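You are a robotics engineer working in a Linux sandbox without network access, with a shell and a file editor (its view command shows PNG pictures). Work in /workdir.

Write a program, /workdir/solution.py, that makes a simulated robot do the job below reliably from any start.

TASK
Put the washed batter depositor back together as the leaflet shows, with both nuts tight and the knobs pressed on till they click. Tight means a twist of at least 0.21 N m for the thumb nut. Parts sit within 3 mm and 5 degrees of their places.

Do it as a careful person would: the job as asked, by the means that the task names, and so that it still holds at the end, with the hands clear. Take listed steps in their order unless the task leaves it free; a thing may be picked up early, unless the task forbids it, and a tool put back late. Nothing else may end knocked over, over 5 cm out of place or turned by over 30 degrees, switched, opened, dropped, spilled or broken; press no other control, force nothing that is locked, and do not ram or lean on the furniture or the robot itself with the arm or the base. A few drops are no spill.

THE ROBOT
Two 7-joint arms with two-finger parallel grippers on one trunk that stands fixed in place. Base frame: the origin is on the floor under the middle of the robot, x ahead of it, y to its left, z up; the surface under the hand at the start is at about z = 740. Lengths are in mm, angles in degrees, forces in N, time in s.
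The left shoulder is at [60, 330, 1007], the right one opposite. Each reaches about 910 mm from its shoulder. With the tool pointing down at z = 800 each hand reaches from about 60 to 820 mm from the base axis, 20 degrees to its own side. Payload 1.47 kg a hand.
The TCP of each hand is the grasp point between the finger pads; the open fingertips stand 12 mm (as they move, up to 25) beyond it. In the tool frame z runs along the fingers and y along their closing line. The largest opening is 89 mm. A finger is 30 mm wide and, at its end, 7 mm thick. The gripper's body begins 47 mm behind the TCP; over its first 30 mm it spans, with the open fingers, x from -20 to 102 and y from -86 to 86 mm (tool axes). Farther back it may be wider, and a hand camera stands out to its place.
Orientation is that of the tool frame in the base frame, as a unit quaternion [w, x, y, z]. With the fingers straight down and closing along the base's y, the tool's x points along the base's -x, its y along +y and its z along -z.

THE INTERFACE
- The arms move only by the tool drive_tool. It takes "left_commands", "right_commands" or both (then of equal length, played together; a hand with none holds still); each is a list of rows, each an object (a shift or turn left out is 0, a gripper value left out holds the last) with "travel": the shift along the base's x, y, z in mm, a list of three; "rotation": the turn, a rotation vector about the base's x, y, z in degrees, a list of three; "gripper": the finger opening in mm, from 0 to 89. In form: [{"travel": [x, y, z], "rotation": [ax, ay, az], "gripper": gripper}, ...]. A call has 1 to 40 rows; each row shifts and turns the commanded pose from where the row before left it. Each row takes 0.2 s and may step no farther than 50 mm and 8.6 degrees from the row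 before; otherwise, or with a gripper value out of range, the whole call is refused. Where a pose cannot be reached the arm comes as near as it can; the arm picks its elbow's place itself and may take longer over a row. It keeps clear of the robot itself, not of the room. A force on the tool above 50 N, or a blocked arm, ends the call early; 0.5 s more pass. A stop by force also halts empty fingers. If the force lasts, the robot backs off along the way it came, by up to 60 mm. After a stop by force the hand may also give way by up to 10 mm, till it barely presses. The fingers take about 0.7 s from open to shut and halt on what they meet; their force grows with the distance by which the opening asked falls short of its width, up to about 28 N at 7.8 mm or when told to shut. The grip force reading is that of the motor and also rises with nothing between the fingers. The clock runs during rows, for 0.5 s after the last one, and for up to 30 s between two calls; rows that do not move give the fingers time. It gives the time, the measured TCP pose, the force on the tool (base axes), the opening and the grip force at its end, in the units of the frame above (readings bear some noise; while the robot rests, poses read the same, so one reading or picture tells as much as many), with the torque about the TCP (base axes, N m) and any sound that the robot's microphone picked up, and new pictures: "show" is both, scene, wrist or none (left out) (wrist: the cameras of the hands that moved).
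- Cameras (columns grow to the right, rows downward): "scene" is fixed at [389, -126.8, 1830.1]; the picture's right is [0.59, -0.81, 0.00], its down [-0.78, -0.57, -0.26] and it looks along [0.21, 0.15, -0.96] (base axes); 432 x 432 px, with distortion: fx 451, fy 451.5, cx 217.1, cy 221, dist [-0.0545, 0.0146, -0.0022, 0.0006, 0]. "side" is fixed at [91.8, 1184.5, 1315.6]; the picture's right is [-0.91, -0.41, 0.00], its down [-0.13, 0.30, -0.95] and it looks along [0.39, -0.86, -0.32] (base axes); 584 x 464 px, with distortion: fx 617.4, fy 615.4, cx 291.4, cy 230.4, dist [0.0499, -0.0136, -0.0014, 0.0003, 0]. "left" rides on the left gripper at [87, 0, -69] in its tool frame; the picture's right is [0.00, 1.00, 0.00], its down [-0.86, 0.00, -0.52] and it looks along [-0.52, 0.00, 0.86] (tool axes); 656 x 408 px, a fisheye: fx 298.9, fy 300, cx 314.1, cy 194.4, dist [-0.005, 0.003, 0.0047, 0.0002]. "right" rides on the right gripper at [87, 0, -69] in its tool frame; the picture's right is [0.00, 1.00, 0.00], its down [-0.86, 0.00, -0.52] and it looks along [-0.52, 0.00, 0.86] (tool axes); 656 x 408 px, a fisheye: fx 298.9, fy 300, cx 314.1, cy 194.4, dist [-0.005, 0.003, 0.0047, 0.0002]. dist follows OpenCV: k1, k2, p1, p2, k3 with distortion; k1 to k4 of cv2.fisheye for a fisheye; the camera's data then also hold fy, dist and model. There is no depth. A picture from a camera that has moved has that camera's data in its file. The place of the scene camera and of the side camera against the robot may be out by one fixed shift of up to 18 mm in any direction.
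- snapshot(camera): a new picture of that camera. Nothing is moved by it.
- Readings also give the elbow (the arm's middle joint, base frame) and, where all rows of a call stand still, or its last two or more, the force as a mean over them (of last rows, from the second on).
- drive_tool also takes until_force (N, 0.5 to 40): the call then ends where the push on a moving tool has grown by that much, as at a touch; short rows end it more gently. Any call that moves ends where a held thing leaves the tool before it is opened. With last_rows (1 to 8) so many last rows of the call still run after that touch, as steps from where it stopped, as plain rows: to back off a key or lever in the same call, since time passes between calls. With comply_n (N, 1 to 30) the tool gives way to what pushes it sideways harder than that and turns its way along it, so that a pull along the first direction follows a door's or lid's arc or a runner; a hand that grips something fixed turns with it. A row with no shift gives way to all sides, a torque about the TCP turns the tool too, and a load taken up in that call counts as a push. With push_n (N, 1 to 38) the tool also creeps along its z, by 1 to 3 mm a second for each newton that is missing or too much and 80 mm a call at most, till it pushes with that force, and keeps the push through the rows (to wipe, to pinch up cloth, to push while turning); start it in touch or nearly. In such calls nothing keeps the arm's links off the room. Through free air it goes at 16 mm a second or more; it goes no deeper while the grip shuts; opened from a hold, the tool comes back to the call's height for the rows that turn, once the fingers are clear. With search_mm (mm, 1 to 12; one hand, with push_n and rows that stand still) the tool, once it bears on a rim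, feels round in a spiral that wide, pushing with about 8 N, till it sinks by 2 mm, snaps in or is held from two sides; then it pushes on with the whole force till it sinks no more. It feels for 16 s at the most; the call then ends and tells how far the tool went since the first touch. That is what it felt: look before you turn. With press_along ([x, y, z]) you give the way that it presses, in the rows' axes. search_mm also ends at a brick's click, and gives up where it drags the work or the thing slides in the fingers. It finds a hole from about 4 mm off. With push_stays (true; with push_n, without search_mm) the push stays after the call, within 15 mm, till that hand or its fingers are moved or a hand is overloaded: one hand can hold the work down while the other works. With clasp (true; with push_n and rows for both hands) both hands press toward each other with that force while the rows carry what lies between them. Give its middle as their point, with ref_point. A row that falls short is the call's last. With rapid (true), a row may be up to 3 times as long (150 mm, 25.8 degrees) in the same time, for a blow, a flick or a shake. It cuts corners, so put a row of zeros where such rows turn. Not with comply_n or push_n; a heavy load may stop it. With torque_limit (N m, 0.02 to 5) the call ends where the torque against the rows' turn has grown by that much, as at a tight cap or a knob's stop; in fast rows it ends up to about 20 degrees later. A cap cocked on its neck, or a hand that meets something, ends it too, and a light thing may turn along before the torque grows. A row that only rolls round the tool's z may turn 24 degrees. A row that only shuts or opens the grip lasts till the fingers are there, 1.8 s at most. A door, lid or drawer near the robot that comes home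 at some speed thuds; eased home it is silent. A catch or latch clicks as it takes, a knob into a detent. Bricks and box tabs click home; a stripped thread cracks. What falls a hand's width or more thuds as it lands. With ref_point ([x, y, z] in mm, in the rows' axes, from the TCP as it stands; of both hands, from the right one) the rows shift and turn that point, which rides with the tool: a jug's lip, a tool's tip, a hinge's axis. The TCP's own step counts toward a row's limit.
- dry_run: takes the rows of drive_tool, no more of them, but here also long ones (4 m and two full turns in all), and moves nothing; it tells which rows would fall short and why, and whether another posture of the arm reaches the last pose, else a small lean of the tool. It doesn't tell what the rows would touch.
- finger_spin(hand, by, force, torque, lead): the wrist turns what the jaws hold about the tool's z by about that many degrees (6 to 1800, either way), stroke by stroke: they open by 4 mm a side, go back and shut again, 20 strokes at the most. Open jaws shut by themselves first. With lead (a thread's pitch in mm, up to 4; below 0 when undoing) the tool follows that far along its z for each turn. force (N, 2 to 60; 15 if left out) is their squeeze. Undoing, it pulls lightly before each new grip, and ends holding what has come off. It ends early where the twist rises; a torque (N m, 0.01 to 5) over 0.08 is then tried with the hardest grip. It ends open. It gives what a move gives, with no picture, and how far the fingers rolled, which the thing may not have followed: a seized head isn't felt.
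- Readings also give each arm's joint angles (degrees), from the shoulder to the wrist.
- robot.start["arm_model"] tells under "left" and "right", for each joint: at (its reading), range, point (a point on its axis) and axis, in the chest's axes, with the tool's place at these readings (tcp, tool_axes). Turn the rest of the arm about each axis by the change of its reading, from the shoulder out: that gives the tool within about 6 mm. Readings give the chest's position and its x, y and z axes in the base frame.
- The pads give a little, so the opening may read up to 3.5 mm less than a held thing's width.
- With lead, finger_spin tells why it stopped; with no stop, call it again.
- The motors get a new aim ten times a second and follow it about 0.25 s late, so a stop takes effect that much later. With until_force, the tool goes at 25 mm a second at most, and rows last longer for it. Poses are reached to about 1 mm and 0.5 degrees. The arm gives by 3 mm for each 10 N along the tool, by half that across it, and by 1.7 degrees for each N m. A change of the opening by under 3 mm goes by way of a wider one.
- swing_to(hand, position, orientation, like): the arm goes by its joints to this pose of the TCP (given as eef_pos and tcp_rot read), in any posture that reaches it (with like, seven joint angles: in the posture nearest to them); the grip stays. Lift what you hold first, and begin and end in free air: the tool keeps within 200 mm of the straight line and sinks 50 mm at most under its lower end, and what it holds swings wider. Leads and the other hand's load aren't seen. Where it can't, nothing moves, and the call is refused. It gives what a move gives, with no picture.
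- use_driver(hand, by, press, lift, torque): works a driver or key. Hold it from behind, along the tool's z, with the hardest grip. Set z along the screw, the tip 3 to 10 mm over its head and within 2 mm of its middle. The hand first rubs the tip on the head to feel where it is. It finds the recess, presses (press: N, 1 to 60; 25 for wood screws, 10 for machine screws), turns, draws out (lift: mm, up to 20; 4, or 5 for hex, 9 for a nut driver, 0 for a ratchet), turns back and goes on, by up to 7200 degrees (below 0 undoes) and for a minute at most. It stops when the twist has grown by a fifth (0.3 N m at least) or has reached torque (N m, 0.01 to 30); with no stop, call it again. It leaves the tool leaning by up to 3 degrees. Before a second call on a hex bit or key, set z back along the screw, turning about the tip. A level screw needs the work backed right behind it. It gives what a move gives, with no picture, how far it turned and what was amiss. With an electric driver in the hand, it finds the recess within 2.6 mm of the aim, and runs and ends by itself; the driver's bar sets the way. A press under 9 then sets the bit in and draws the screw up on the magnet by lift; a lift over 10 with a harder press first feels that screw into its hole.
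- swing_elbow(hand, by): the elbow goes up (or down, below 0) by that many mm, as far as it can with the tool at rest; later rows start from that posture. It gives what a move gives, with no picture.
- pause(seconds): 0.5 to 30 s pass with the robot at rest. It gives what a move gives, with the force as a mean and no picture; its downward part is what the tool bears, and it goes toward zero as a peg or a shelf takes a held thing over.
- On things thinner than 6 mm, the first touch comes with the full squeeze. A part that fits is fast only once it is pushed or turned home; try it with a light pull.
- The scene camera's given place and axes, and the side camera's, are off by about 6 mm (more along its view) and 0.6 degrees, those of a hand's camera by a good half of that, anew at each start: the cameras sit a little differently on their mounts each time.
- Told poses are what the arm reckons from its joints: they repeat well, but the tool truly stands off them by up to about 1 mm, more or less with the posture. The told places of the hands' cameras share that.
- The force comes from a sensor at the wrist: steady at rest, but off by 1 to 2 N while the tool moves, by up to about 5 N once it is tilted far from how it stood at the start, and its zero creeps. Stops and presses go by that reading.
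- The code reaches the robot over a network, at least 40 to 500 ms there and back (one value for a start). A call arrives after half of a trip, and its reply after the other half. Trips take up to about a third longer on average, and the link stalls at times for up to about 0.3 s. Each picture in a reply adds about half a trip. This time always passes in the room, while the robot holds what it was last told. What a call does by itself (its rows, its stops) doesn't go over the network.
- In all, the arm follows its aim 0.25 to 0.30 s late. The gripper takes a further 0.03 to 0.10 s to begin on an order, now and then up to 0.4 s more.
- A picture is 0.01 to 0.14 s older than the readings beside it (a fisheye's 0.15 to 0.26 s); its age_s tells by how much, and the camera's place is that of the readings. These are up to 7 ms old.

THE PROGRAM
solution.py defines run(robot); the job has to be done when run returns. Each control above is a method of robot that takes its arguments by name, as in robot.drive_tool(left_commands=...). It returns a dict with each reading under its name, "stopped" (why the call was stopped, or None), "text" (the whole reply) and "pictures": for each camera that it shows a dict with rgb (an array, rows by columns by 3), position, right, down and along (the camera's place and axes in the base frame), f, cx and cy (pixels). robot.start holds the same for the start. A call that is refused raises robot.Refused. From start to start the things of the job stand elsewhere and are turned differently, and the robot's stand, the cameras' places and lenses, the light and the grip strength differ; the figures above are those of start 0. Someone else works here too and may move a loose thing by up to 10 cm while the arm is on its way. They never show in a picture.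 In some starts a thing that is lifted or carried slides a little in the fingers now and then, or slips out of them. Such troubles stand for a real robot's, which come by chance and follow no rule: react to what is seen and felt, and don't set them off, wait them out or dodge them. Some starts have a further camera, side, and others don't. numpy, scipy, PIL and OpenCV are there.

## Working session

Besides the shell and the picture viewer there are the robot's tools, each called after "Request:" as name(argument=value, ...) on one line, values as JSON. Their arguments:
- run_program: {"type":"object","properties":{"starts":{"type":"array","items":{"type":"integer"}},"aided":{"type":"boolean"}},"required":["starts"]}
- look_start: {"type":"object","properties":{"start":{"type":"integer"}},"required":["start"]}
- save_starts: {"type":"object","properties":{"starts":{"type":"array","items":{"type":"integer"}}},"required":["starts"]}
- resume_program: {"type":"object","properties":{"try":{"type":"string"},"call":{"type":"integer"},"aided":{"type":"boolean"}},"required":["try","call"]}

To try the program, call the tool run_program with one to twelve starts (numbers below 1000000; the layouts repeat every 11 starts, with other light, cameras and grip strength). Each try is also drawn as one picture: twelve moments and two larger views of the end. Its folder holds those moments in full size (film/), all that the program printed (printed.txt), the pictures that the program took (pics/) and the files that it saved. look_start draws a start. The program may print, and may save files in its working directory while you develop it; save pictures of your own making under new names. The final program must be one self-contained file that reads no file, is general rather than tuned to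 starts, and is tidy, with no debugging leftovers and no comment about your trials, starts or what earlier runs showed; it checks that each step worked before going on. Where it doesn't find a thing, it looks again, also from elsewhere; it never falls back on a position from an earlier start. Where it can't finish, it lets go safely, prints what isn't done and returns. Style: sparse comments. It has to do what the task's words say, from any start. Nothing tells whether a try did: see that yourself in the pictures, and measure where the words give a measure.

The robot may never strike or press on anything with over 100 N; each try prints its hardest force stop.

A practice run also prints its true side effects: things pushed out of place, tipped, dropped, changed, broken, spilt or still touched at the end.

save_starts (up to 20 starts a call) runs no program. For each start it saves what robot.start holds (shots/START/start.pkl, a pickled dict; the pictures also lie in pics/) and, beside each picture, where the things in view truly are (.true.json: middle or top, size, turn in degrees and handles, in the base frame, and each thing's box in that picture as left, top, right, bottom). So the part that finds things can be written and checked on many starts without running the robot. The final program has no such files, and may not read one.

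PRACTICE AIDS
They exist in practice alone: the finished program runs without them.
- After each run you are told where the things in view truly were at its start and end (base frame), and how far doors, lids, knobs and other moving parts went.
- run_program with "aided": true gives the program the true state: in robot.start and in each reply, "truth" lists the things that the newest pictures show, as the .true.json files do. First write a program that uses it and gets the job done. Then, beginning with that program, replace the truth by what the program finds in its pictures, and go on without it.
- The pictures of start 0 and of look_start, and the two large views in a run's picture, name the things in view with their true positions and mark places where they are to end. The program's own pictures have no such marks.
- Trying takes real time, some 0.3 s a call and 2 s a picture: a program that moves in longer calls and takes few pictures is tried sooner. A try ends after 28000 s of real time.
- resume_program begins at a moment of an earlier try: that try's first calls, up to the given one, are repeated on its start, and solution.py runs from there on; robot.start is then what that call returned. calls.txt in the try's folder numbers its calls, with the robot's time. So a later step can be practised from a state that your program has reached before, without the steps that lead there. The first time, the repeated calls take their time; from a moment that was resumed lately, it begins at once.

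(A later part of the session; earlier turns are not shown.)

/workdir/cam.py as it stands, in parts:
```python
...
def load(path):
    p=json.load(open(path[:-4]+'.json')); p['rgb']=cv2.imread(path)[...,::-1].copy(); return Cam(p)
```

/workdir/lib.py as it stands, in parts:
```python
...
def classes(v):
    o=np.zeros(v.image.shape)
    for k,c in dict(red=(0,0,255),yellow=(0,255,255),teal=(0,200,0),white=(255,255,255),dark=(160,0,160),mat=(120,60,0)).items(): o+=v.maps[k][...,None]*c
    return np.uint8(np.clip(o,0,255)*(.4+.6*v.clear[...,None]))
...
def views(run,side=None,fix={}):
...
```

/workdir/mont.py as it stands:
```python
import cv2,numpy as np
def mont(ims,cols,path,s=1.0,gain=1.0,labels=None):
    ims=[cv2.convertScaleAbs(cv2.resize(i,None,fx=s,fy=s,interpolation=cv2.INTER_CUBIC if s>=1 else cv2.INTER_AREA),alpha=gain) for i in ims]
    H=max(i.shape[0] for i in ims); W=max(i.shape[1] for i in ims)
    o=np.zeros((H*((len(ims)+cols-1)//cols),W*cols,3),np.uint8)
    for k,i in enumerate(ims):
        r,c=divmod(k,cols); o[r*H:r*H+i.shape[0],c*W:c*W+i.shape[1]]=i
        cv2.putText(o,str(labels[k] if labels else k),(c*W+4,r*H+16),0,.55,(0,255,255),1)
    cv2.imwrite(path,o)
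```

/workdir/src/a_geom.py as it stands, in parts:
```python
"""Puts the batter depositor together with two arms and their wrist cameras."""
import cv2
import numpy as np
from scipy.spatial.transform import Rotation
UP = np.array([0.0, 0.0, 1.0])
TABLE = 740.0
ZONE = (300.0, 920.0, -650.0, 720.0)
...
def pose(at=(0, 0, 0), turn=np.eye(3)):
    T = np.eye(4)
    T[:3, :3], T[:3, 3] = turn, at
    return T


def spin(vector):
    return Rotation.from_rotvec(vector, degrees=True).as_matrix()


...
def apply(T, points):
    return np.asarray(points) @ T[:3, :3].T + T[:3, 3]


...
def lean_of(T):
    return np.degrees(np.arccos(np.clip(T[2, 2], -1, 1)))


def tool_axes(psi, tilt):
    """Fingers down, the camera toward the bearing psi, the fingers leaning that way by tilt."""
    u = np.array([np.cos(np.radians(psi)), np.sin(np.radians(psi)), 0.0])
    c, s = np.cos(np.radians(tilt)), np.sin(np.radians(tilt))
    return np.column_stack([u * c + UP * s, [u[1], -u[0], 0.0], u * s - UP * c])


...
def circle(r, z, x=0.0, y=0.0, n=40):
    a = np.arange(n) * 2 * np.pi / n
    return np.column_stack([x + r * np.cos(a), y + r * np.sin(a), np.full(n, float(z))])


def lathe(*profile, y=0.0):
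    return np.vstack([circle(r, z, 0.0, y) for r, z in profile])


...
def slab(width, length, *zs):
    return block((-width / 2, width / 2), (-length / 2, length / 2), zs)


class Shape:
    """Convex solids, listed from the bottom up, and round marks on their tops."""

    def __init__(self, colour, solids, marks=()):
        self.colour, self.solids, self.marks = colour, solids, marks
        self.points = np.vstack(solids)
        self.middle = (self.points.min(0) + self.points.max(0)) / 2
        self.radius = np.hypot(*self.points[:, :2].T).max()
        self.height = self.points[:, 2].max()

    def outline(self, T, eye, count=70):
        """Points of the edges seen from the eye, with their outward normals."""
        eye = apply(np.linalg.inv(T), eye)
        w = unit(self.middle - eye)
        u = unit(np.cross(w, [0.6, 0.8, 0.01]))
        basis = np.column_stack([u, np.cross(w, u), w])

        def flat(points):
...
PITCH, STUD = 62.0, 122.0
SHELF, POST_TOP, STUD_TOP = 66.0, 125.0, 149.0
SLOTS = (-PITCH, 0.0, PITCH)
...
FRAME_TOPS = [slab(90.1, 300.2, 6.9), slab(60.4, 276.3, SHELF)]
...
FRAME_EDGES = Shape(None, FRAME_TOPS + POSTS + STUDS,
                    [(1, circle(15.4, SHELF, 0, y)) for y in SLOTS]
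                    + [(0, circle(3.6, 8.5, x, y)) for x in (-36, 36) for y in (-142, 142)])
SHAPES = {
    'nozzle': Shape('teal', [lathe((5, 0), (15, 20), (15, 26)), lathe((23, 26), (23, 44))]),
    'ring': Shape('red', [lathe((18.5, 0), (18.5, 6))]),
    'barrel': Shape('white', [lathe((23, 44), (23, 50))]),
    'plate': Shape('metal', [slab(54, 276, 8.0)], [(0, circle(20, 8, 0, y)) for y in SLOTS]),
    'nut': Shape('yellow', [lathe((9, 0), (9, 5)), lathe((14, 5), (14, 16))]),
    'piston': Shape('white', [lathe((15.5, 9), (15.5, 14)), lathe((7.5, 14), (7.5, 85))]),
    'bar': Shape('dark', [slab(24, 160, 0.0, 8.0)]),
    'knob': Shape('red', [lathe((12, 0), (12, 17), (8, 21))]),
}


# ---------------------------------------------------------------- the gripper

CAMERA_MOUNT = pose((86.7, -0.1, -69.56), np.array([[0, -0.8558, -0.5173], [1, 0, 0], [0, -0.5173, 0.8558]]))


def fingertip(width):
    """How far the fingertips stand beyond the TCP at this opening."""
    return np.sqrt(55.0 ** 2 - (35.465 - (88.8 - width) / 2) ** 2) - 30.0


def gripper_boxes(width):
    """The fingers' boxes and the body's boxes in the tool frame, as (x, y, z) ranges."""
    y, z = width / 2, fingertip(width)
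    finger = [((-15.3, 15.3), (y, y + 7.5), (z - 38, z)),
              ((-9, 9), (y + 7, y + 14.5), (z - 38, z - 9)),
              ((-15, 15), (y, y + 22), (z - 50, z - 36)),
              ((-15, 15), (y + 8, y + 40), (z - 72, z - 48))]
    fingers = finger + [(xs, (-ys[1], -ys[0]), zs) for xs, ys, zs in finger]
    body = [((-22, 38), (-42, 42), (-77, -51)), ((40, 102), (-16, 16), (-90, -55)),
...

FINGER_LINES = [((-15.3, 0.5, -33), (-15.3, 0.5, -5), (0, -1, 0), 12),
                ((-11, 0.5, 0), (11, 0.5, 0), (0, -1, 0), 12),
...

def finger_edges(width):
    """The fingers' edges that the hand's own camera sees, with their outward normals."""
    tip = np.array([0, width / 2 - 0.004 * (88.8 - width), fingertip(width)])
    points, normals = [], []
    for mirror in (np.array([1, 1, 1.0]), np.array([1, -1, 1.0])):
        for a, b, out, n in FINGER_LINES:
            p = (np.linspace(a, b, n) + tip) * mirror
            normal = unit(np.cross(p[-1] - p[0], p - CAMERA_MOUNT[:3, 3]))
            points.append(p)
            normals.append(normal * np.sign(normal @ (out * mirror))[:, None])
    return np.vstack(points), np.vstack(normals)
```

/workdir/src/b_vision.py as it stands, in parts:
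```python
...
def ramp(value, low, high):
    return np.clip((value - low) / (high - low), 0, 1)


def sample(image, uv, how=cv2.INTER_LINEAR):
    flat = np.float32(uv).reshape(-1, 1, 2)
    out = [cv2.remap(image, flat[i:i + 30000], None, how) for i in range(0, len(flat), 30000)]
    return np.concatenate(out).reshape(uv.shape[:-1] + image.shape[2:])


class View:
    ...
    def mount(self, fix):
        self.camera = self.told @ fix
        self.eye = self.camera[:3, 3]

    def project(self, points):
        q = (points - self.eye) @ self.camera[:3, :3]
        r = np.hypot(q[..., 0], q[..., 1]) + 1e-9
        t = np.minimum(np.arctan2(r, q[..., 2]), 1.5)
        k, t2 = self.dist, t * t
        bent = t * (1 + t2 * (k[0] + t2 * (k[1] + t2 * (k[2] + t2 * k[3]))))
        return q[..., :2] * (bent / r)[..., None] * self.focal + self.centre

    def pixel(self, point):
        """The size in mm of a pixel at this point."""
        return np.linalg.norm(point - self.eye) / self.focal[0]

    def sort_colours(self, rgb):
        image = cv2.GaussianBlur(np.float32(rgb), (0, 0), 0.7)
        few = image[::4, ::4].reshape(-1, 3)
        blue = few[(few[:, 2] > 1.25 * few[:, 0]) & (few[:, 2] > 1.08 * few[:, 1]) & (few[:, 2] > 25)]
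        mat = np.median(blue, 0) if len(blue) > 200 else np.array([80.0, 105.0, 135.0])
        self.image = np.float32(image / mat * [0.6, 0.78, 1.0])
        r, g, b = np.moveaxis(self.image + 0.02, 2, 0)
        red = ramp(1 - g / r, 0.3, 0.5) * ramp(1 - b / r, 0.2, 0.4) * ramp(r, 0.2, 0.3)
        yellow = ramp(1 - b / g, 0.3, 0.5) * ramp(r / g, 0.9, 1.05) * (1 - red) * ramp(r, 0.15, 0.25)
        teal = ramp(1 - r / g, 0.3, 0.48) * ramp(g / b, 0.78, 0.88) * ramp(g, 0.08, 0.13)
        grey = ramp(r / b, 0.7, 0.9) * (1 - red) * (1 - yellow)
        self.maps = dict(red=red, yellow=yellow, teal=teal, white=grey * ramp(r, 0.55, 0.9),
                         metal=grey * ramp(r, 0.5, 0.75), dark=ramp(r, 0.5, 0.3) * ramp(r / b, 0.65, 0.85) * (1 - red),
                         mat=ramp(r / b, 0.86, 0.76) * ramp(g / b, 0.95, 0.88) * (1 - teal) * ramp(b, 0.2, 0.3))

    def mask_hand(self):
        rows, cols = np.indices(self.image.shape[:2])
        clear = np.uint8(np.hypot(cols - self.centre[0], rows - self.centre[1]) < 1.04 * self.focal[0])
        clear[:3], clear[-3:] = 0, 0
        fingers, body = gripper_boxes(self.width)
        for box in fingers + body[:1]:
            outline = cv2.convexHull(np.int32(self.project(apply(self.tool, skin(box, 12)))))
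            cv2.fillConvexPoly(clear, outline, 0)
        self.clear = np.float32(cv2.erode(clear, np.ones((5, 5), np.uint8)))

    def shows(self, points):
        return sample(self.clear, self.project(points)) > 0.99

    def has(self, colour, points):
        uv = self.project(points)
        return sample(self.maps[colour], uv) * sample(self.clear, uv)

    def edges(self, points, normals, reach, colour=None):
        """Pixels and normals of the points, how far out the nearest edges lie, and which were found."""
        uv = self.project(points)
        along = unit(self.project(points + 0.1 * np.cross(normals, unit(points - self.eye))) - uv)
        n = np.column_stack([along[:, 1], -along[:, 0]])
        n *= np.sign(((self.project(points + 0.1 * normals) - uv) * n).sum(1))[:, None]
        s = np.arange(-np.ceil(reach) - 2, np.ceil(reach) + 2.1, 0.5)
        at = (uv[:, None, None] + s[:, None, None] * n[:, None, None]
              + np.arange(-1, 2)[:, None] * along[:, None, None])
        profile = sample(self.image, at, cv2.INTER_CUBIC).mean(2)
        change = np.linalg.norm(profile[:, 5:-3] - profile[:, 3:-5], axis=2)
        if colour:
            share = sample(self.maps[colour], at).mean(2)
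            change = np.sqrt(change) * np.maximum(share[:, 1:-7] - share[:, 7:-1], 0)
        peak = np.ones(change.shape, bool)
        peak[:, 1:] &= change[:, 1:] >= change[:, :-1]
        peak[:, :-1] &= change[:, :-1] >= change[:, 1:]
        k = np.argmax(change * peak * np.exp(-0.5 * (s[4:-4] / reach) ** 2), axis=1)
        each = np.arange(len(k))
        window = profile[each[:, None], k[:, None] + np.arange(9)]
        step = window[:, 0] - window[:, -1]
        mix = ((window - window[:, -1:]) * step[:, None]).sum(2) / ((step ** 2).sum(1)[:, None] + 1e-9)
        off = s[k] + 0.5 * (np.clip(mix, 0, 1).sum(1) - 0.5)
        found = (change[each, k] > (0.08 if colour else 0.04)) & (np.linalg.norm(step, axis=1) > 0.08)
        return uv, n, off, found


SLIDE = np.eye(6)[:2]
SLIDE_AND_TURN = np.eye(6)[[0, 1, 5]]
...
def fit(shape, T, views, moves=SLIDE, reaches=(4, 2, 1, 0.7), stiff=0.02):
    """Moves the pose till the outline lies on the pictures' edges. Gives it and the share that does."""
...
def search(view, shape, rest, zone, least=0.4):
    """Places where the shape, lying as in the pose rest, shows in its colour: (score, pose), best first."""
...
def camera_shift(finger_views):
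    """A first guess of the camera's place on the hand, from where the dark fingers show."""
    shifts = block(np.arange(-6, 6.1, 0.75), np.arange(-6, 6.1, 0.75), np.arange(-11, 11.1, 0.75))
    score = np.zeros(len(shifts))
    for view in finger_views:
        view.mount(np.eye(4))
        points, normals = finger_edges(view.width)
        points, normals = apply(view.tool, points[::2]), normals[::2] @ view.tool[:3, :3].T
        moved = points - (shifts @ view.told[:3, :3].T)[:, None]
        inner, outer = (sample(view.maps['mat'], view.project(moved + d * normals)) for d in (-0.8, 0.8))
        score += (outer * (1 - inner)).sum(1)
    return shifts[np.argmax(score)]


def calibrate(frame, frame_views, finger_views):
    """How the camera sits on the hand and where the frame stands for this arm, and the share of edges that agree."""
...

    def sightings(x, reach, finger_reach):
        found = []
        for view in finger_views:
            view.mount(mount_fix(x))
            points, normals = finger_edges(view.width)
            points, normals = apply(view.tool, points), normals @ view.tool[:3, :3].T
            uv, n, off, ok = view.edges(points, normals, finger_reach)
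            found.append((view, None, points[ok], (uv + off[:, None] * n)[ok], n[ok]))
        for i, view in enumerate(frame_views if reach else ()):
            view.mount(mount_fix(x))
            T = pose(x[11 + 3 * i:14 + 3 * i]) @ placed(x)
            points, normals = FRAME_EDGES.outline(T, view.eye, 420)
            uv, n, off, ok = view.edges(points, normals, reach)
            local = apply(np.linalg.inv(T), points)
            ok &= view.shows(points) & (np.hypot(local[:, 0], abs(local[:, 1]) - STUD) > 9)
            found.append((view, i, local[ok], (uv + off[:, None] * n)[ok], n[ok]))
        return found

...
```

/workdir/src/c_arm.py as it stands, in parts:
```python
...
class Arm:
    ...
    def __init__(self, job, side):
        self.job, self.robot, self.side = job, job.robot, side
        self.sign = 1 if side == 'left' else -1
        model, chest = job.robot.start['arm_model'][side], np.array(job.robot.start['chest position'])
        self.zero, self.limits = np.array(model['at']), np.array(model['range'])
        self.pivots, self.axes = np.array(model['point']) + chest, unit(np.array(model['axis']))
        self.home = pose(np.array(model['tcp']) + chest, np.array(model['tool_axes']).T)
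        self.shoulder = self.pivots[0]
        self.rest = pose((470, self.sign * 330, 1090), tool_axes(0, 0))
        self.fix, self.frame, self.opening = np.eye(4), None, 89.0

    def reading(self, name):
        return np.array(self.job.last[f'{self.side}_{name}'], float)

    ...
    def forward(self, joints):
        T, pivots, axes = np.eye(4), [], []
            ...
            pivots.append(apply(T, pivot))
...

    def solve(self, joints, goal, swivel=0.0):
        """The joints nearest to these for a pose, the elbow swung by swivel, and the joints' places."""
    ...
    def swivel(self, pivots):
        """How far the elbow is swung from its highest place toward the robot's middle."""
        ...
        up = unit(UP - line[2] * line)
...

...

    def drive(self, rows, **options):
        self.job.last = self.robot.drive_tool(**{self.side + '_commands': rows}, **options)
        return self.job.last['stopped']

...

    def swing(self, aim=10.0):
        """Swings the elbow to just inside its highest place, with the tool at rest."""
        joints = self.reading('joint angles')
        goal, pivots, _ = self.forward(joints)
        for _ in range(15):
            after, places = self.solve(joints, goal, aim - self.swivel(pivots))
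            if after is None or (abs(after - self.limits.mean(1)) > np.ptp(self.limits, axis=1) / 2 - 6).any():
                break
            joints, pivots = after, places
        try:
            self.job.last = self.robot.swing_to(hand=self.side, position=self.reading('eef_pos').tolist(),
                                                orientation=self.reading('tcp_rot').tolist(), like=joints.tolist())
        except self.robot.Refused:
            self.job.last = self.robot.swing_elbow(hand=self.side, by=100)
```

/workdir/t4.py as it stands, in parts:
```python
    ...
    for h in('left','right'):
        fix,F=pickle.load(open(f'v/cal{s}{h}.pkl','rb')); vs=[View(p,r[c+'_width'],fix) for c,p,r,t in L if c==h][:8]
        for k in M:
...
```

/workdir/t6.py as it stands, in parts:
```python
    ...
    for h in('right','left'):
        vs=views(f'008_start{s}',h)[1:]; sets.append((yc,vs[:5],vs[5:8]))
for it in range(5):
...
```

```bash
cd /workdir && python3 - <<'E'
s=open('src/a_geom.py').read()
a=s.index("FINGER_LINES = "); b=s.index("def finger_edges")
s=s[:a]+'''FINGER_LINES = [((-15.2, 0.4, -33), (-15.2, 0.4, -5), (0, -1, 0), 12),
                ((-11, 0.4, -0.7), (11, 0.4, -0.7), (0, -1, 0), 12),
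                ((15.0, 3, -1.3), (15.0, 6, -1.3), (0, 0, 1), 4),
                ((15.45, 7.3, -2), (15.45, 7.3, -9), (0, 1, 0), 5),
                ((7.5, 14.3, -15), (7.5, 14.3, -27), (0, 1, 0), 7)]


'''+s[b:]
open('src/a_geom.py','w').write(s)
E
cat > t7.py <<'E'
from lib import *
ims=[]
for s,yc in((12,121),(14,-129),(20,71),(16,121)):
    V=[]
    for h in('right','left'):
        vs=views(f'008_start{s}',h); fix,F,ag=calibrate(pose((678,yc,740)),vs[1:6],vs[6:9]); pickle.dump((fix,F),open(f'v/cal{s}{h}.pkl','wb'))
        for v in vs: v.mount(fix); v.mask_hand()
        V+=vs
    xs=np.arange(1100,150,-4.); ys=np.arange(800,-800,-4.); Z=[3,20,35,50,65,120,200]
    G=np.stack(np.meshgrid(xs,ys,740+np.array(Z),indexing='ij'),-1); mat=0; seen=0; t0=time.time()
    for v in V:
        uv=v.project(G); c=sample(v.clear,uv)>.99; mat=mat+(sample(v.maps['mat'],uv)>.6)*c; seen=seen+c
    print(time.time()-t0,len(V))
    free=(mat>=2)|((mat>=1)&(seen<=3))
    H=np.zeros(free.shape[:2])
    for k,z in enumerate(Z[:5]): H[~free[...,k]]=z+15
    im=cv2.applyColorMap(np.uint8(H*3),cv2.COLORMAP_JET); im[seen[...,0]==0]=0; im[~free[...,0]&~free[...,6]&(seen[...,0]>0)]=200
    im=cv2.resize(im,None,fx=2.4,fy=2.4,interpolation=cv2.INTER_NEAREST)
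    for x in range(200,1100,100): cv2.putText(im,str(x),(0,int((1100-x)*.6)),0,.4,(255,255,255))
    for y in range(-700,800,100): cv2.putText(im,'|%d'%y,(int((800-y)*.6),12),0,.4,(0,255,255))
    ims.append(im)
mont(ims,2,'v/a.png')
E
python3 t7.py
```

```text
1.1182901859283447 21
1.1828114986419678 21
1.3383073806762695 21
1.377629280090332 21
```

View /workdir/v/a.png

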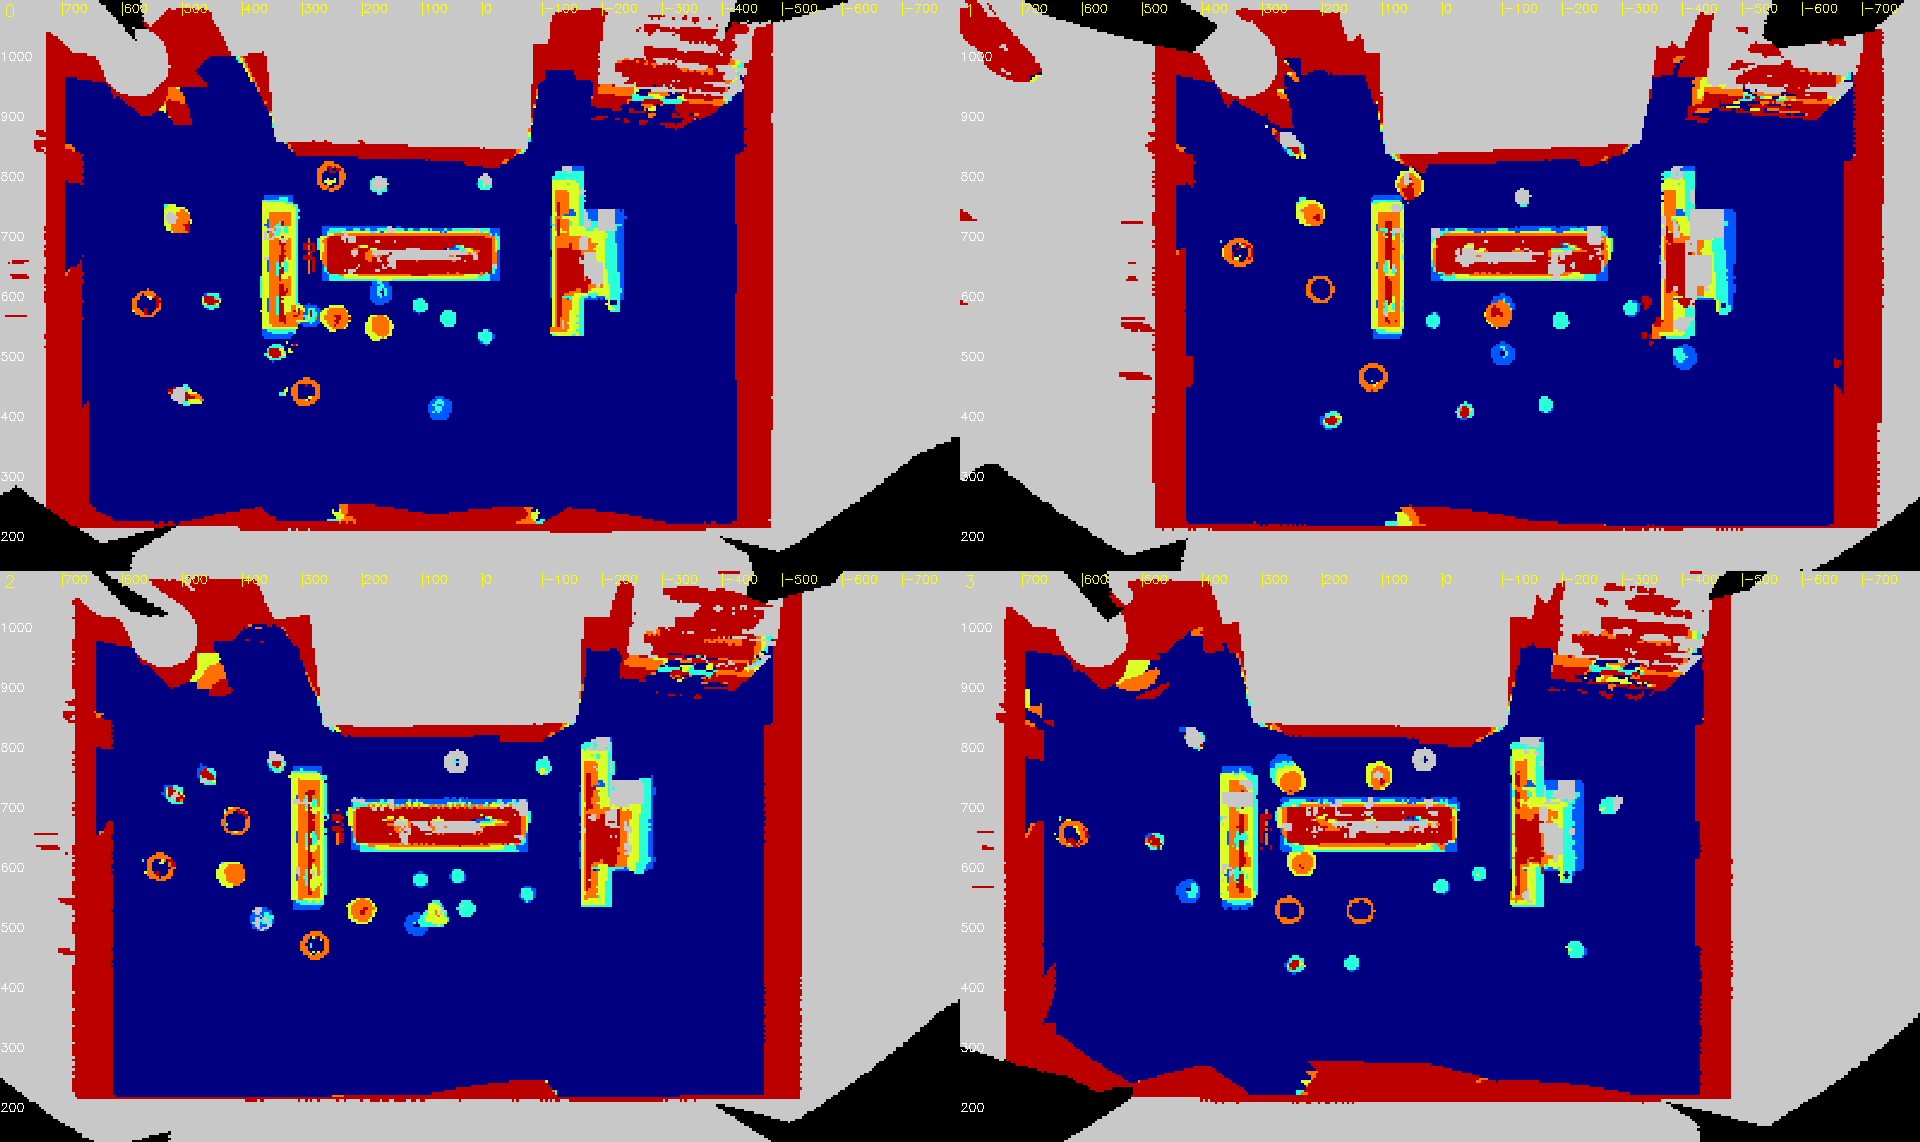

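```bash
cd /workdir && cat > t8.py <<'E'
from lib import *
for s,yc,x0 in((12,121,852),(14,-129,843),(20,71,840),(16,121,838)):
    V=[]
    for h in('right','left'):
        fix,F=pickle.load(open(f'v/cal{s}{h}.pkl','rb')); V+=views(f'008_start{s}',h,{h:fix})[:3]
    best=[]
    for lean in range(10,50,2):
      for dx in range(-12,13,3):
        u,w=np.meshgrid(np.arange(20,230,3.),np.arange(-150,150,3.)); P=np.stack([x0+dx+u*np.sin(np.radians(lean)),yc+w,740+u*np.cos(np.radians(lean))],-1)
        I=[(sample(v.image[...,1].copy(),v.project(P)),v.shows(P)) for v in V]; sc=[]
        for i in range(len(V)):
            for j in range(i):
                m=I[i][1]&I[j][1]
                if m.sum()>1500: sc.append(np.corrcoef(I[i][0][m],I[j][0][m])[0,1])
        best.append((np.mean(sc),lean,x0+dx))
    print(s,sorted(best)[-3:])
E
python3 t8.py
```

```text
12 [(np.float64(0.9585803315339086), 24, 861), (np.float64(0.9587030947322618), 28, 858), (np.float64(0.958953694336712), 26, 858)]
14 [(np.float64(0.9146608380233668), 32, 852), (np.float64(0.9149573187926529), 32, 855), (np.float64(0.9161413623875078), 30, 855)]
20 [(np.float64(0.9439519340853048), 32, 837), (np.float64(0.9442791398565996), 30, 840), (np.float64(0.9449939630645087), 28, 843)]
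16 [(np.float64(0.9629088980187499), 32, 835), (np.float64(0.9640200415999989), 30, 838), (np.float64(0.9640629959521977), 28, 841)]
```

```bash
cd /workdir && python3 - <<'E'
s=open('src/a_geom.py').read()
s=s.replace('''    """Convex solids, listed from the bottom up, and round marks on their tops."""

    def __init__(self, colour, solids, marks=()):
        self.colour, self.solids, self.marks = colour, solids, marks
        self.points = np.vstack(solids)
        self.middle = (self.points.min(0) + self.points.max(0)) / 2
        self.radius = np.hypot(*self.points[:, :2].T).max()
        self.height = self.points[:, 2].max()
''','''    """Convex solids that show, listed from the bottom up, round marks on them, and solids that hardly show."""

    def __init__(self, colour, solids, marks=(), faint=()):
        self.colour, self.solids, self.marks, self.bulk = colour, solids, marks, solids + list(faint)
        self.points, self.all_points = np.vstack(solids), np.vstack(self.bulk)
        self.middle = (self.points.min(0) + self.points.max(0)) / 2
        self.radius = np.hypot(*self.points[:, :2].T).max()
        self.height = self.all_points[:, 2].max()

    def resting(self, level, lean=0.0, bearing=0.0):
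        """Its pose on a level surface, with its middle over the origin."""
        R = spin(UP * bearing) @ spin([0, lean, 0])
        return pose([*-(R @ self.middle)[:2], level - (self.all_points @ R[2]).min()], R)
''')
a=s.index("SHAPES = {"); b=s.index("# ---------------------------------------------------------------- the gripper")
s=s[:a]+'''SHAPES = {
    'nozzle': Shape('teal', [lathe((5, 0), (15, 20), (15, 26)), lathe((23, 26), (23, 44))]),
    'ring': Shape('red', [lathe((18.5, 0), (18.5, 6))]),
    'barrel': Shape('white', [lathe((23, 45), (23, 50))], faint=[lathe((19, 0), (19, 64))]),
    'plate': Shape('metal', [slab(54, 276, 8.0)], [(0, circle(20, 8, 0, y)) for y in SLOTS], [slab(54, 276, 0.0)]),
    'nut': Shape('yellow', [lathe((8, 0), (8, 6)), lathe((13, 6), (13, 16))]),
    'piston': Shape('white', [lathe((15.5, 10), (15.5, 14)), lathe((7.5, 14), (7.5, 85))],
                    faint=[lathe((15.5, 0), (15.5, 10)), lathe((4, 85), (4, 105))]),
    'bar': Shape('dark', [slab(24, 160, 0.0, 8.0)]),
    'knob': Shape('red', [lathe((12, 0), (12, 17), (8, 21))]),
}

# width across the grip; grip: its height on the part; floor: what the fingers stay above; depth: most pad beyond
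# the grip; tilt: most lean of the tool when fitting; seat: the part's height on the frame; entry: length of the fit
Spec = namedtuple('Spec', 'width grip floor depth tilt seat entry slots')
SPECS = {
    'nozzle': Spec(46, 38.0, 26, 9, 62, 40.0, 26, SLOTS),
    'ring': Spec(37, 4.5, 0, 3, 13, 70.0, 14, SLOTS),
    'barrel': Spec(38, 58.0, 50, 7, 36, 76.0, 8, SLOTS),
    'plate': Spec(54, 4.0, -9, 7, 36, 126.0, 23, (0.0,)),
    'nut': Spec(26, 11.0, 3, 6, 0, 134.0, 15, (-STUD, STUD)),
    'piston': Spec(15, 78.0, 65, 11, 42, 76.0, 64, SLOTS),
    'bar': Spec(24, 4.0, -9, 7, 36, 161.0, 20, (0.0,)),
    'knob': Spec(24, 12.0, 1, 9, 36, 169.0, 12, SLOTS),
}
FLAT = ('plate', 'bar')
REST_TOP = 16.0


'''+s[b:]
s=s.replace("import cv2\n","from collections import namedtuple\n\nimport cv2\n",1)
s+='''

def hold(kind, tilt):
    """The tool's pose in a part's frame when it grips the part at this tilt."""
    spec, t = SPECS[kind], np.radians(tilt)
    side = 0.0 if kind in FLAT else -9 * np.clip(tilt / 12, -1, 1)
    depth = min(spec.depth, (spec.grip - spec.floor - 1.5 - (15.3 - abs(side)) * abs(np.sin(t))) / np.cos(t))
    R = tool_axes(90 if kind in FLAT else 0, tilt)
    return pose(UP * spec.grip - R @ [side, 0, fingertip(spec.width) - depth], R)
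'''
open('src/a_geom.py','w').write(s)

s=open('src/b_vision.py').read()
a=s.index("        self.maps = dict("); b=s.index("    def mask_hand")
s=s[:a]+'''        maps = dict(red=red, yellow=yellow, teal=teal, white=grey * ramp(r, 0.55, 0.9), metal=grey * ramp(r, 0.5, 0.75),
                    dark=ramp(r, 0.5, 0.3) * ramp(r / b, 0.65, 0.85) * (1 - red),
                    mat=ramp(r / b, 0.86, 0.76) * ramp(g / b, 0.95, 0.88) * (1 - teal) * ramp(b, 0.2, 0.3))
        self.maps = {name: np.uint8(share * 255) for name, share in maps.items()}

'''+s[b:]
s=s.replace("self.clear = np.float32(cv2.erode(clear, np.ones((5, 5), np.uint8)))","self.clear = cv2.erode(clear, np.ones((5, 5), np.uint8))")
s=s.replace("return sample(self.clear, self.project(points)) > 0.99","return sample(self.clear, self.project(points)) > 0")
s=s.replace("return sample(self.maps[colour], uv) * sample(self.clear, uv)","return sample(self.maps[colour], uv) / 255 * sample(self.clear, uv)")
s=s.replace("share = sample(self.maps[colour], at).mean(2)","share = sample(self.maps[colour], at).mean(2) / 255")
s=s.replace("view.project(moved + d * normals)) for d in","view.project(moved + d * normals)) / 255 for d in")
s=s.replace("""    def sightings(x, reach, finger_reach):""","""    def sightings(x, reach, finger_reach):""")
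open('src/b_vision.py','w').write(s)

s=open('src/c_arm.py').read()
a=s.index("    def swing(")
s=s[:a]+'''    def swing(self, aim=10.0):
        """Swings the elbow to just inside its highest place, with the tool at rest."""
        for _ in range(4):
            joints = self.reading('joint angles')
            goal, pivots, _ = self.forward(joints)
            start = self.swivel(pivots)
            if abs(aim - start) < 5:
                return
            for _ in range(12):
                after, places = self.solve(joints, goal, start + np.clip(aim - start, -22, 22) - self.swivel(pivots))
                if after is None or self.strained(after):
                    break
                joints, pivots = after, places
            if abs(self.swivel(pivots) - start) < 2:
                return
            try:
                self.job.last = self.robot.swing_to(hand=self.side, position=self.reading('eef_pos').tolist(),
                                                    orientation=self.reading('tcp_rot').tolist(), like=joints.tolist())
            except self.robot.Refused:
                self.job.last = self.robot.swing_elbow(hand=self.side, by=100)
                return

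    def strained(self, joints):
        return (abs(joints - self.limits.mean(1)) > np.ptp(self.limits, axis=1) / 2 - 3).any()
'''
s=s.replace("self.fix, self.frame, self.opening = np.eye(4), None, 89.0","self.fix, self.frame, self.opening, self.parked = np.eye(4), None, 89.0, False\n        self.elbow_limit = self.sign * self.reading('elbow')[1]")
s=s.replace("""    def drive(self, rows, **options):
""","""    def drive(self, rows, **options):
        self.parked = False
""")
open('src/c_arm.py','w').write(s)
s=open('lib.py').read().replace("o+=v.maps[k][...,None]*c","o+=v.maps[k][...,None]/255*c"); open('lib.py','w').write(s)
E
cat > src/d_room.py <<'E'


# ---------------------------------------------------------------- the room

CORNER, CELL, CELLS = np.array([120.0, -860.0]), 2.0, (520, 860)


def disc(diameter):
    return cv2.getStructuringElement(cv2.MORPH_ELLIPSE, (2 * int(diameter / 2) + 1,) * 2)


def cell_of(points):
    ij = np.rint((np.asarray(points)[..., :2] - CORNER) / CELL).astype(int)
    return np.clip(ij[..., 0], 0, CELLS[0] - 1), np.clip(ij[..., 1], 0, CELLS[1] - 1)


def stamp(solid, T, grow=0):
    """The cells under a convex solid, and the height of its top."""
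    points, mask = apply(T, solid), np.zeros(CELLS, np.uint8)
    cv2.fillConvexPoly(mask, cv2.convexHull(np.int32(np.column_stack(cell_of(points)[::-1]))), 1)
    return (cv2.dilate(mask, disc(2 * grow / CELL)) if grow else mask) > 0, points[:, 2].max()


class Part:
    def __init__(self, kind, T, score=0.0, slot=None):
        self.kind, self.shape, self.spec = kind, SHAPES[kind], SPECS[kind]
        self.T, self.score, self.slot, self.misses = T, score, slot, 0

    @property
    def at(self):
        return apply(self.T, self.shape.middle)


class Room:
    """What stands on the table. Space is free where the mat has been seen through it."""
    LEVELS = np.array([3.0, 18.0, 33.0, 48.0])

    def __init__(self, frame):
        xs, ys = (CORNER[i] + 0.5 * CELL + np.arange(0, CELLS[i], 2) * CELL for i in (0, 1))
        self.voxels = np.stack(np.meshgrid(xs, ys, TABLE + self.LEVELS, indexing='ij'), -1).astype(np.float32)
        self.mat, self.seen = np.zeros((2,) + self.voxels.shape[:3], np.int16)
        self.frame, self.parts = frame, []

    def carve(self, view):
        uv = view.project(self.voxels)
        shown = sample(view.clear, uv) > 0
        self.seen += shown
        self.mat += shown & (sample(view.maps['mat'], uv) > 150)

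    def chart(self):
        """Works out the heights of the fixtures and of what lies beyond the mat."""
        solid = np.uint8((self.mat < 2) & ((self.mat < 1) | (self.seen > 3))).repeat(2, 0).repeat(2, 1)
        foot = cv2.morphologyEx(solid[..., 0], cv2.MORPH_OPEN, disc(20))
        labels = cv2.connectedComponents(foot)[1]
        self.beyond = (labels > 0) & np.isin(labels, np.r_[labels[0], labels[-1], labels[:, 0], labels[:, -1]])
        self.fixture = foot > 0
        inside = np.nonzero((~self.beyond[70:330]).mean(0) > 0.5)[0]
        self.sides = CORNER[1] + CELL * inside[[0, -1]]
        beyond = np.uint8(self.beyond)
        near = cv2.dilate(beyond, np.ones((71, 71), np.uint8)) > 0
        low = np.float32((solid * (self.LEVELS + 12)).max(2) * (~near | (solid[..., 0] > 0)))
        for part in self.parts:
            if part.slot is None and part.kind not in FLAT:
                low[stamp(part.shape.all_points, part.T, 3)[0]] = 0
        low[stamp(FRAME_TOPS[0], self.frame, 12)[0]] = 0
        low = cv2.morphologyEx(cv2.morphologyEx(low, cv2.MORPH_CLOSE, disc(3)), cv2.MORPH_OPEN, disc(5))
        broad = cv2.dilate(cv2.morphologyEx(beyond, cv2.MORPH_OPEN, np.ones((91, 91), np.uint8)), disc(25)) > 0
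        leaning = np.minimum(12 + 2.1 * CELL * cv2.distanceTransform(beyond, cv2.DIST_L2, 5), 280)
        self.ground = np.where(self.beyond, np.where(broad, leaning, 240), low)
        self.ground[:, :inside[0]] = self.ground[:, inside[-1]:] = 330
        self.ground[:70] = 0

    def heights(self, without=None):
        """The height of the top of things over each cell."""
        H = np.float32(self.ground + TABLE)
        if without is not None and without.slot is None:
            grow = 45 if without.kind in FLAT else 8
            H[stamp(without.shape.all_points, without.T, grow)[0] & ~(self.beyond | self.fixture & (grow < 45))] = TABLE
        solids = [(s, self.frame) for s in FRAME_EDGES.solids]
        for solid, T in solids + [(s, p.T) for p in self.parts if p is not without for s in p.shape.bulk]:
            mask, top = stamp(solid, T)
            H[mask] = np.maximum(H[mask], top)
        return H

    def hidden(self, point, eye):
        """Whether the depositor stands between the eye and a point."""
        top = max([SHELF] + [p.spec.seat + p.shape.height for p in self.parts if p.slot is not None])
        line = apply(np.linalg.inv(self.frame), np.linspace(point, eye, 80))
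        return ((abs(line[:, 0]) < 31) & (abs(line[:, 1]) < 139) & (line[:, 2] < top + 3)).any()

    def loose(self, kind=None):
        return [p for p in self.parts if p.slot is None and kind in (None, p.kind)]

    def fitted(self, kind):
        return [p for p in self.parts if p.slot is not None and p.kind == kind]

    def missing(self, kind):
        return len(SPECS[kind].slots) - len(self.fitted(kind)) - len(self.loose(kind))

    def notice(self, view, level, zone=ZONE, odd=()):
        """Brings the list of loose round parts up to date. Kinds in odd are also sought lying."""
        for part in self.loose():
            probes = apply(part.T, part.shape.middle + 0.85 * (part.shape.points[::3] - part.shape.middle))
            plain = part.kind not in FLAT and view.pixel(part.at) < 1.7 and view.shows(probes).mean() > 0.7
            if plain and view.has(part.shape.colour, probes).mean() < 0.12 and view.has('mat', probes).mean() > 0.6:
                self.parts.remove(part)
        found = []
        for kind, shape in SHAPES.items():
            if kind in FLAT or len(self.fitted(kind)) == len(SPECS[kind].slots):
                continue
            rests = [(0, 0)] + [(lean, b) for lean in LEANS[kind] * (kind in odd) for b in range(0, 360, 15 if lean < 180 else 360)]
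            for lean, bearing in rests:
                for score, T in search(view, shape, shape.resting(level, lean, bearing), zone, 0.5):
                    at = apply(T, shape.middle)
                    if self.hidden(at, view.eye) or self.fixture[cell_of(at)] and (shape.colour == 'white' or self.beyond[cell_of(at)]):
                        continue
                    T, match = fit(shape, T, [view], SLIDE_AND_TURN if 0 < lean < 180 else SLIDE)
                    score += match - 0.1 * view.pixel(at) - (0.15 if lean else 0)
                    if score > 1.1:
                        found.append(Part(kind, T, score))
        for part in sorted(found, key=lambda p: p.score):
            same = [p for p in self.loose() if p.shape.colour == part.shape.colour
                    and np.linalg.norm((p.at - part.at)[:2]) < (22 if p.kind != part.kind or part.kind == 'knob' else 27)]
            best = max(same, key=lambda p: p.score, default=None)
            if best is None:
                self.parts.append(part)
            elif part.score > best.score:
                best.__init__(part.kind, part.T, part.score)


LEANS = {'nozzle': [60], 'ring': [], 'barrel': [85], 'nut': [90], 'piston': [96], 'knob': [90]}
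E
cat > t9.py <<'E'
from lib import *
import json
ims=[]
for s,yc in((12,121),(14,-129),(20,71),(16,121)):
    V=[]
    for h in('right','left'):
        fix,F=pickle.load(open(f'v/cal{s}{h}.pkl','rb')); V+=views(f'008_start{s}',h,{h:fix})
    t0=time.time(); R=Room(F)
    for v in V: R.carve(v)
    R.chart()
    for v in V: R.notice(v,740)
    t1=time.time()
    odd=[k for k in LEANS if R.missing(k)>0]
    for v in V[2:5]: R.notice(v,740,odd=odd)
    t2=time.time(); R.chart(); H=R.heights(); print(s,t1-t0,t2-t1,time.time()-t2,R.sides,odd)
    for k in LEANS: print('  ',k,[(np.int32(p.at).tolist(),round(float(p.score),2),int(lean_of(p.T))) for p in R.loose(k)])
    ims.append(cv2.applyColorMap(np.uint8(np.clip((H[::-1,::-1]-740)**.5*15,0,255)),cv2.COLORMAP_JET))
mont(ims,2,'v/a.png')
E
python3 t9.py
```

```text
12 10.834660768508911 1.305906057357788 0.08072400093078613 [-484.  726.] []
   nozzle [([557, 171, 762], 1.68, 0), ([571, 240, 762], 1.75, 0), ([737, 507, 762], 1.68, 0)]
   ring [([613, 167, 743], 1.71, 0), ([420, 67, 743], 1.73, 0), ([575, 285, 743], 1.5, 0)]
   barrel [([447, 293, 787], 1.7, 0), ([808, 252, 787], 1.6, 0), ([595, 559, 787], 1.7, 0)]
   nut [([572, 55, 748], 1.88, 0), ([796, 170, 748], 1.74, 0)]
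   piston [([601, 451, 787], 1.64, 0), ([515, 344, 787], 1.64, 0), ([444, 499, 787], 1.58, 0)]
   knob [([540, -8, 750], 1.8, 0), ([592, 102, 750], 1.84, 0), ([798, -6, 750], 1.79, 0)]
14 10.416134119033813 1.3230149745941162 0.07310748100280762 [-736.  478.] ['ring']
   nozzle [([576, -98, 762], 1.73, 0), ([794, 52, 762], 1.8, 0), ([747, 218, 762], 1.63, 0)]
   ring [([508, -405, 743], 1.55, 0), ([513, -102, 743], 1.86, 0)]
   barrel [([681, 338, 787], 1.65, 0), ([474, 115, 787], 1.66, 0), ([619, 202, 787], 1.66, 0)]
   nut [([565, -198, 748], 1.71, 0), ([775, -136, 748], 1.82, 0)]
   piston [([413, -39, 787], 1.59, 0), ([398, 182, 787], 1.58, 0), ([860, 250, 787], 1.61, 0)]
   knob [([427, -174, 750], 1.75, 0), ([567, 12, 750], 1.79, 0), ([588, -314, 750], 1.74, 0)]
20 11.261584997177124 4.531767129898071 0.07340168952941895 [-532.  678.] ['nozzle']
   nozzle [([536, 199, 762], 1.62, 0), ([597, 416, 762], 1.83, 0)]
   ring [([512, 107, 743], 1.43, 0), ([784, 42, 743], 1.85, 0), ([522, 366, 743], 1.81, 0)]
   barrel [([685, 410, 787], 1.74, 0), ([479, 277, 787], 1.66, 0), ([608, 536, 787], 1.62, 0)]
   nut [([539, 25, 748], 1.89, 0), ([779, -104, 748], 1.77, 0)]
   piston [([784, 342, 787], 1.67, 0), ([761, 456, 787], 1.81, 0), ([730, 513, 787], 1.73, 0)]
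   knob [([564, -76, 750], 1.79, 0), ([588, 102, 750], 1.87, 0), ([593, 40, 750], 1.83, 0)]
16 10.16390585899353 1.3116142749786377 0.06990861892700195 [-484.  726.] []
   nozzle [([615, 232, 762], 1.72, 0), ([762, 104, 762], 1.74, 0), ([755, 251, 762], 1.7, 0)]
   ring [([788, 28, 743], 1.63, 0), ([569, 421, 743], 1.8, 0), ([778, 265, 743], 1.18, 0)]
   barrel [([537, 254, 787], 1.8, 0), ([536, 134, 787], 1.69, 0), ([664, 616, 787], 1.66, 0)]
   nut [([712, -281, 748], 1.61, 0), ([465, -225, 748], 1.57, 0)]
   piston [([447, 245, 787], 1.69, 0), ([651, 478, 787], 1.66, 0), ([823, 410, 787], 1.59, 0)]
   knob [([599, -62, 750], 1.75, 0), ([577, 0, 750], 1.77, 0), ([450, 149, 750], 1.89, 0)]
```

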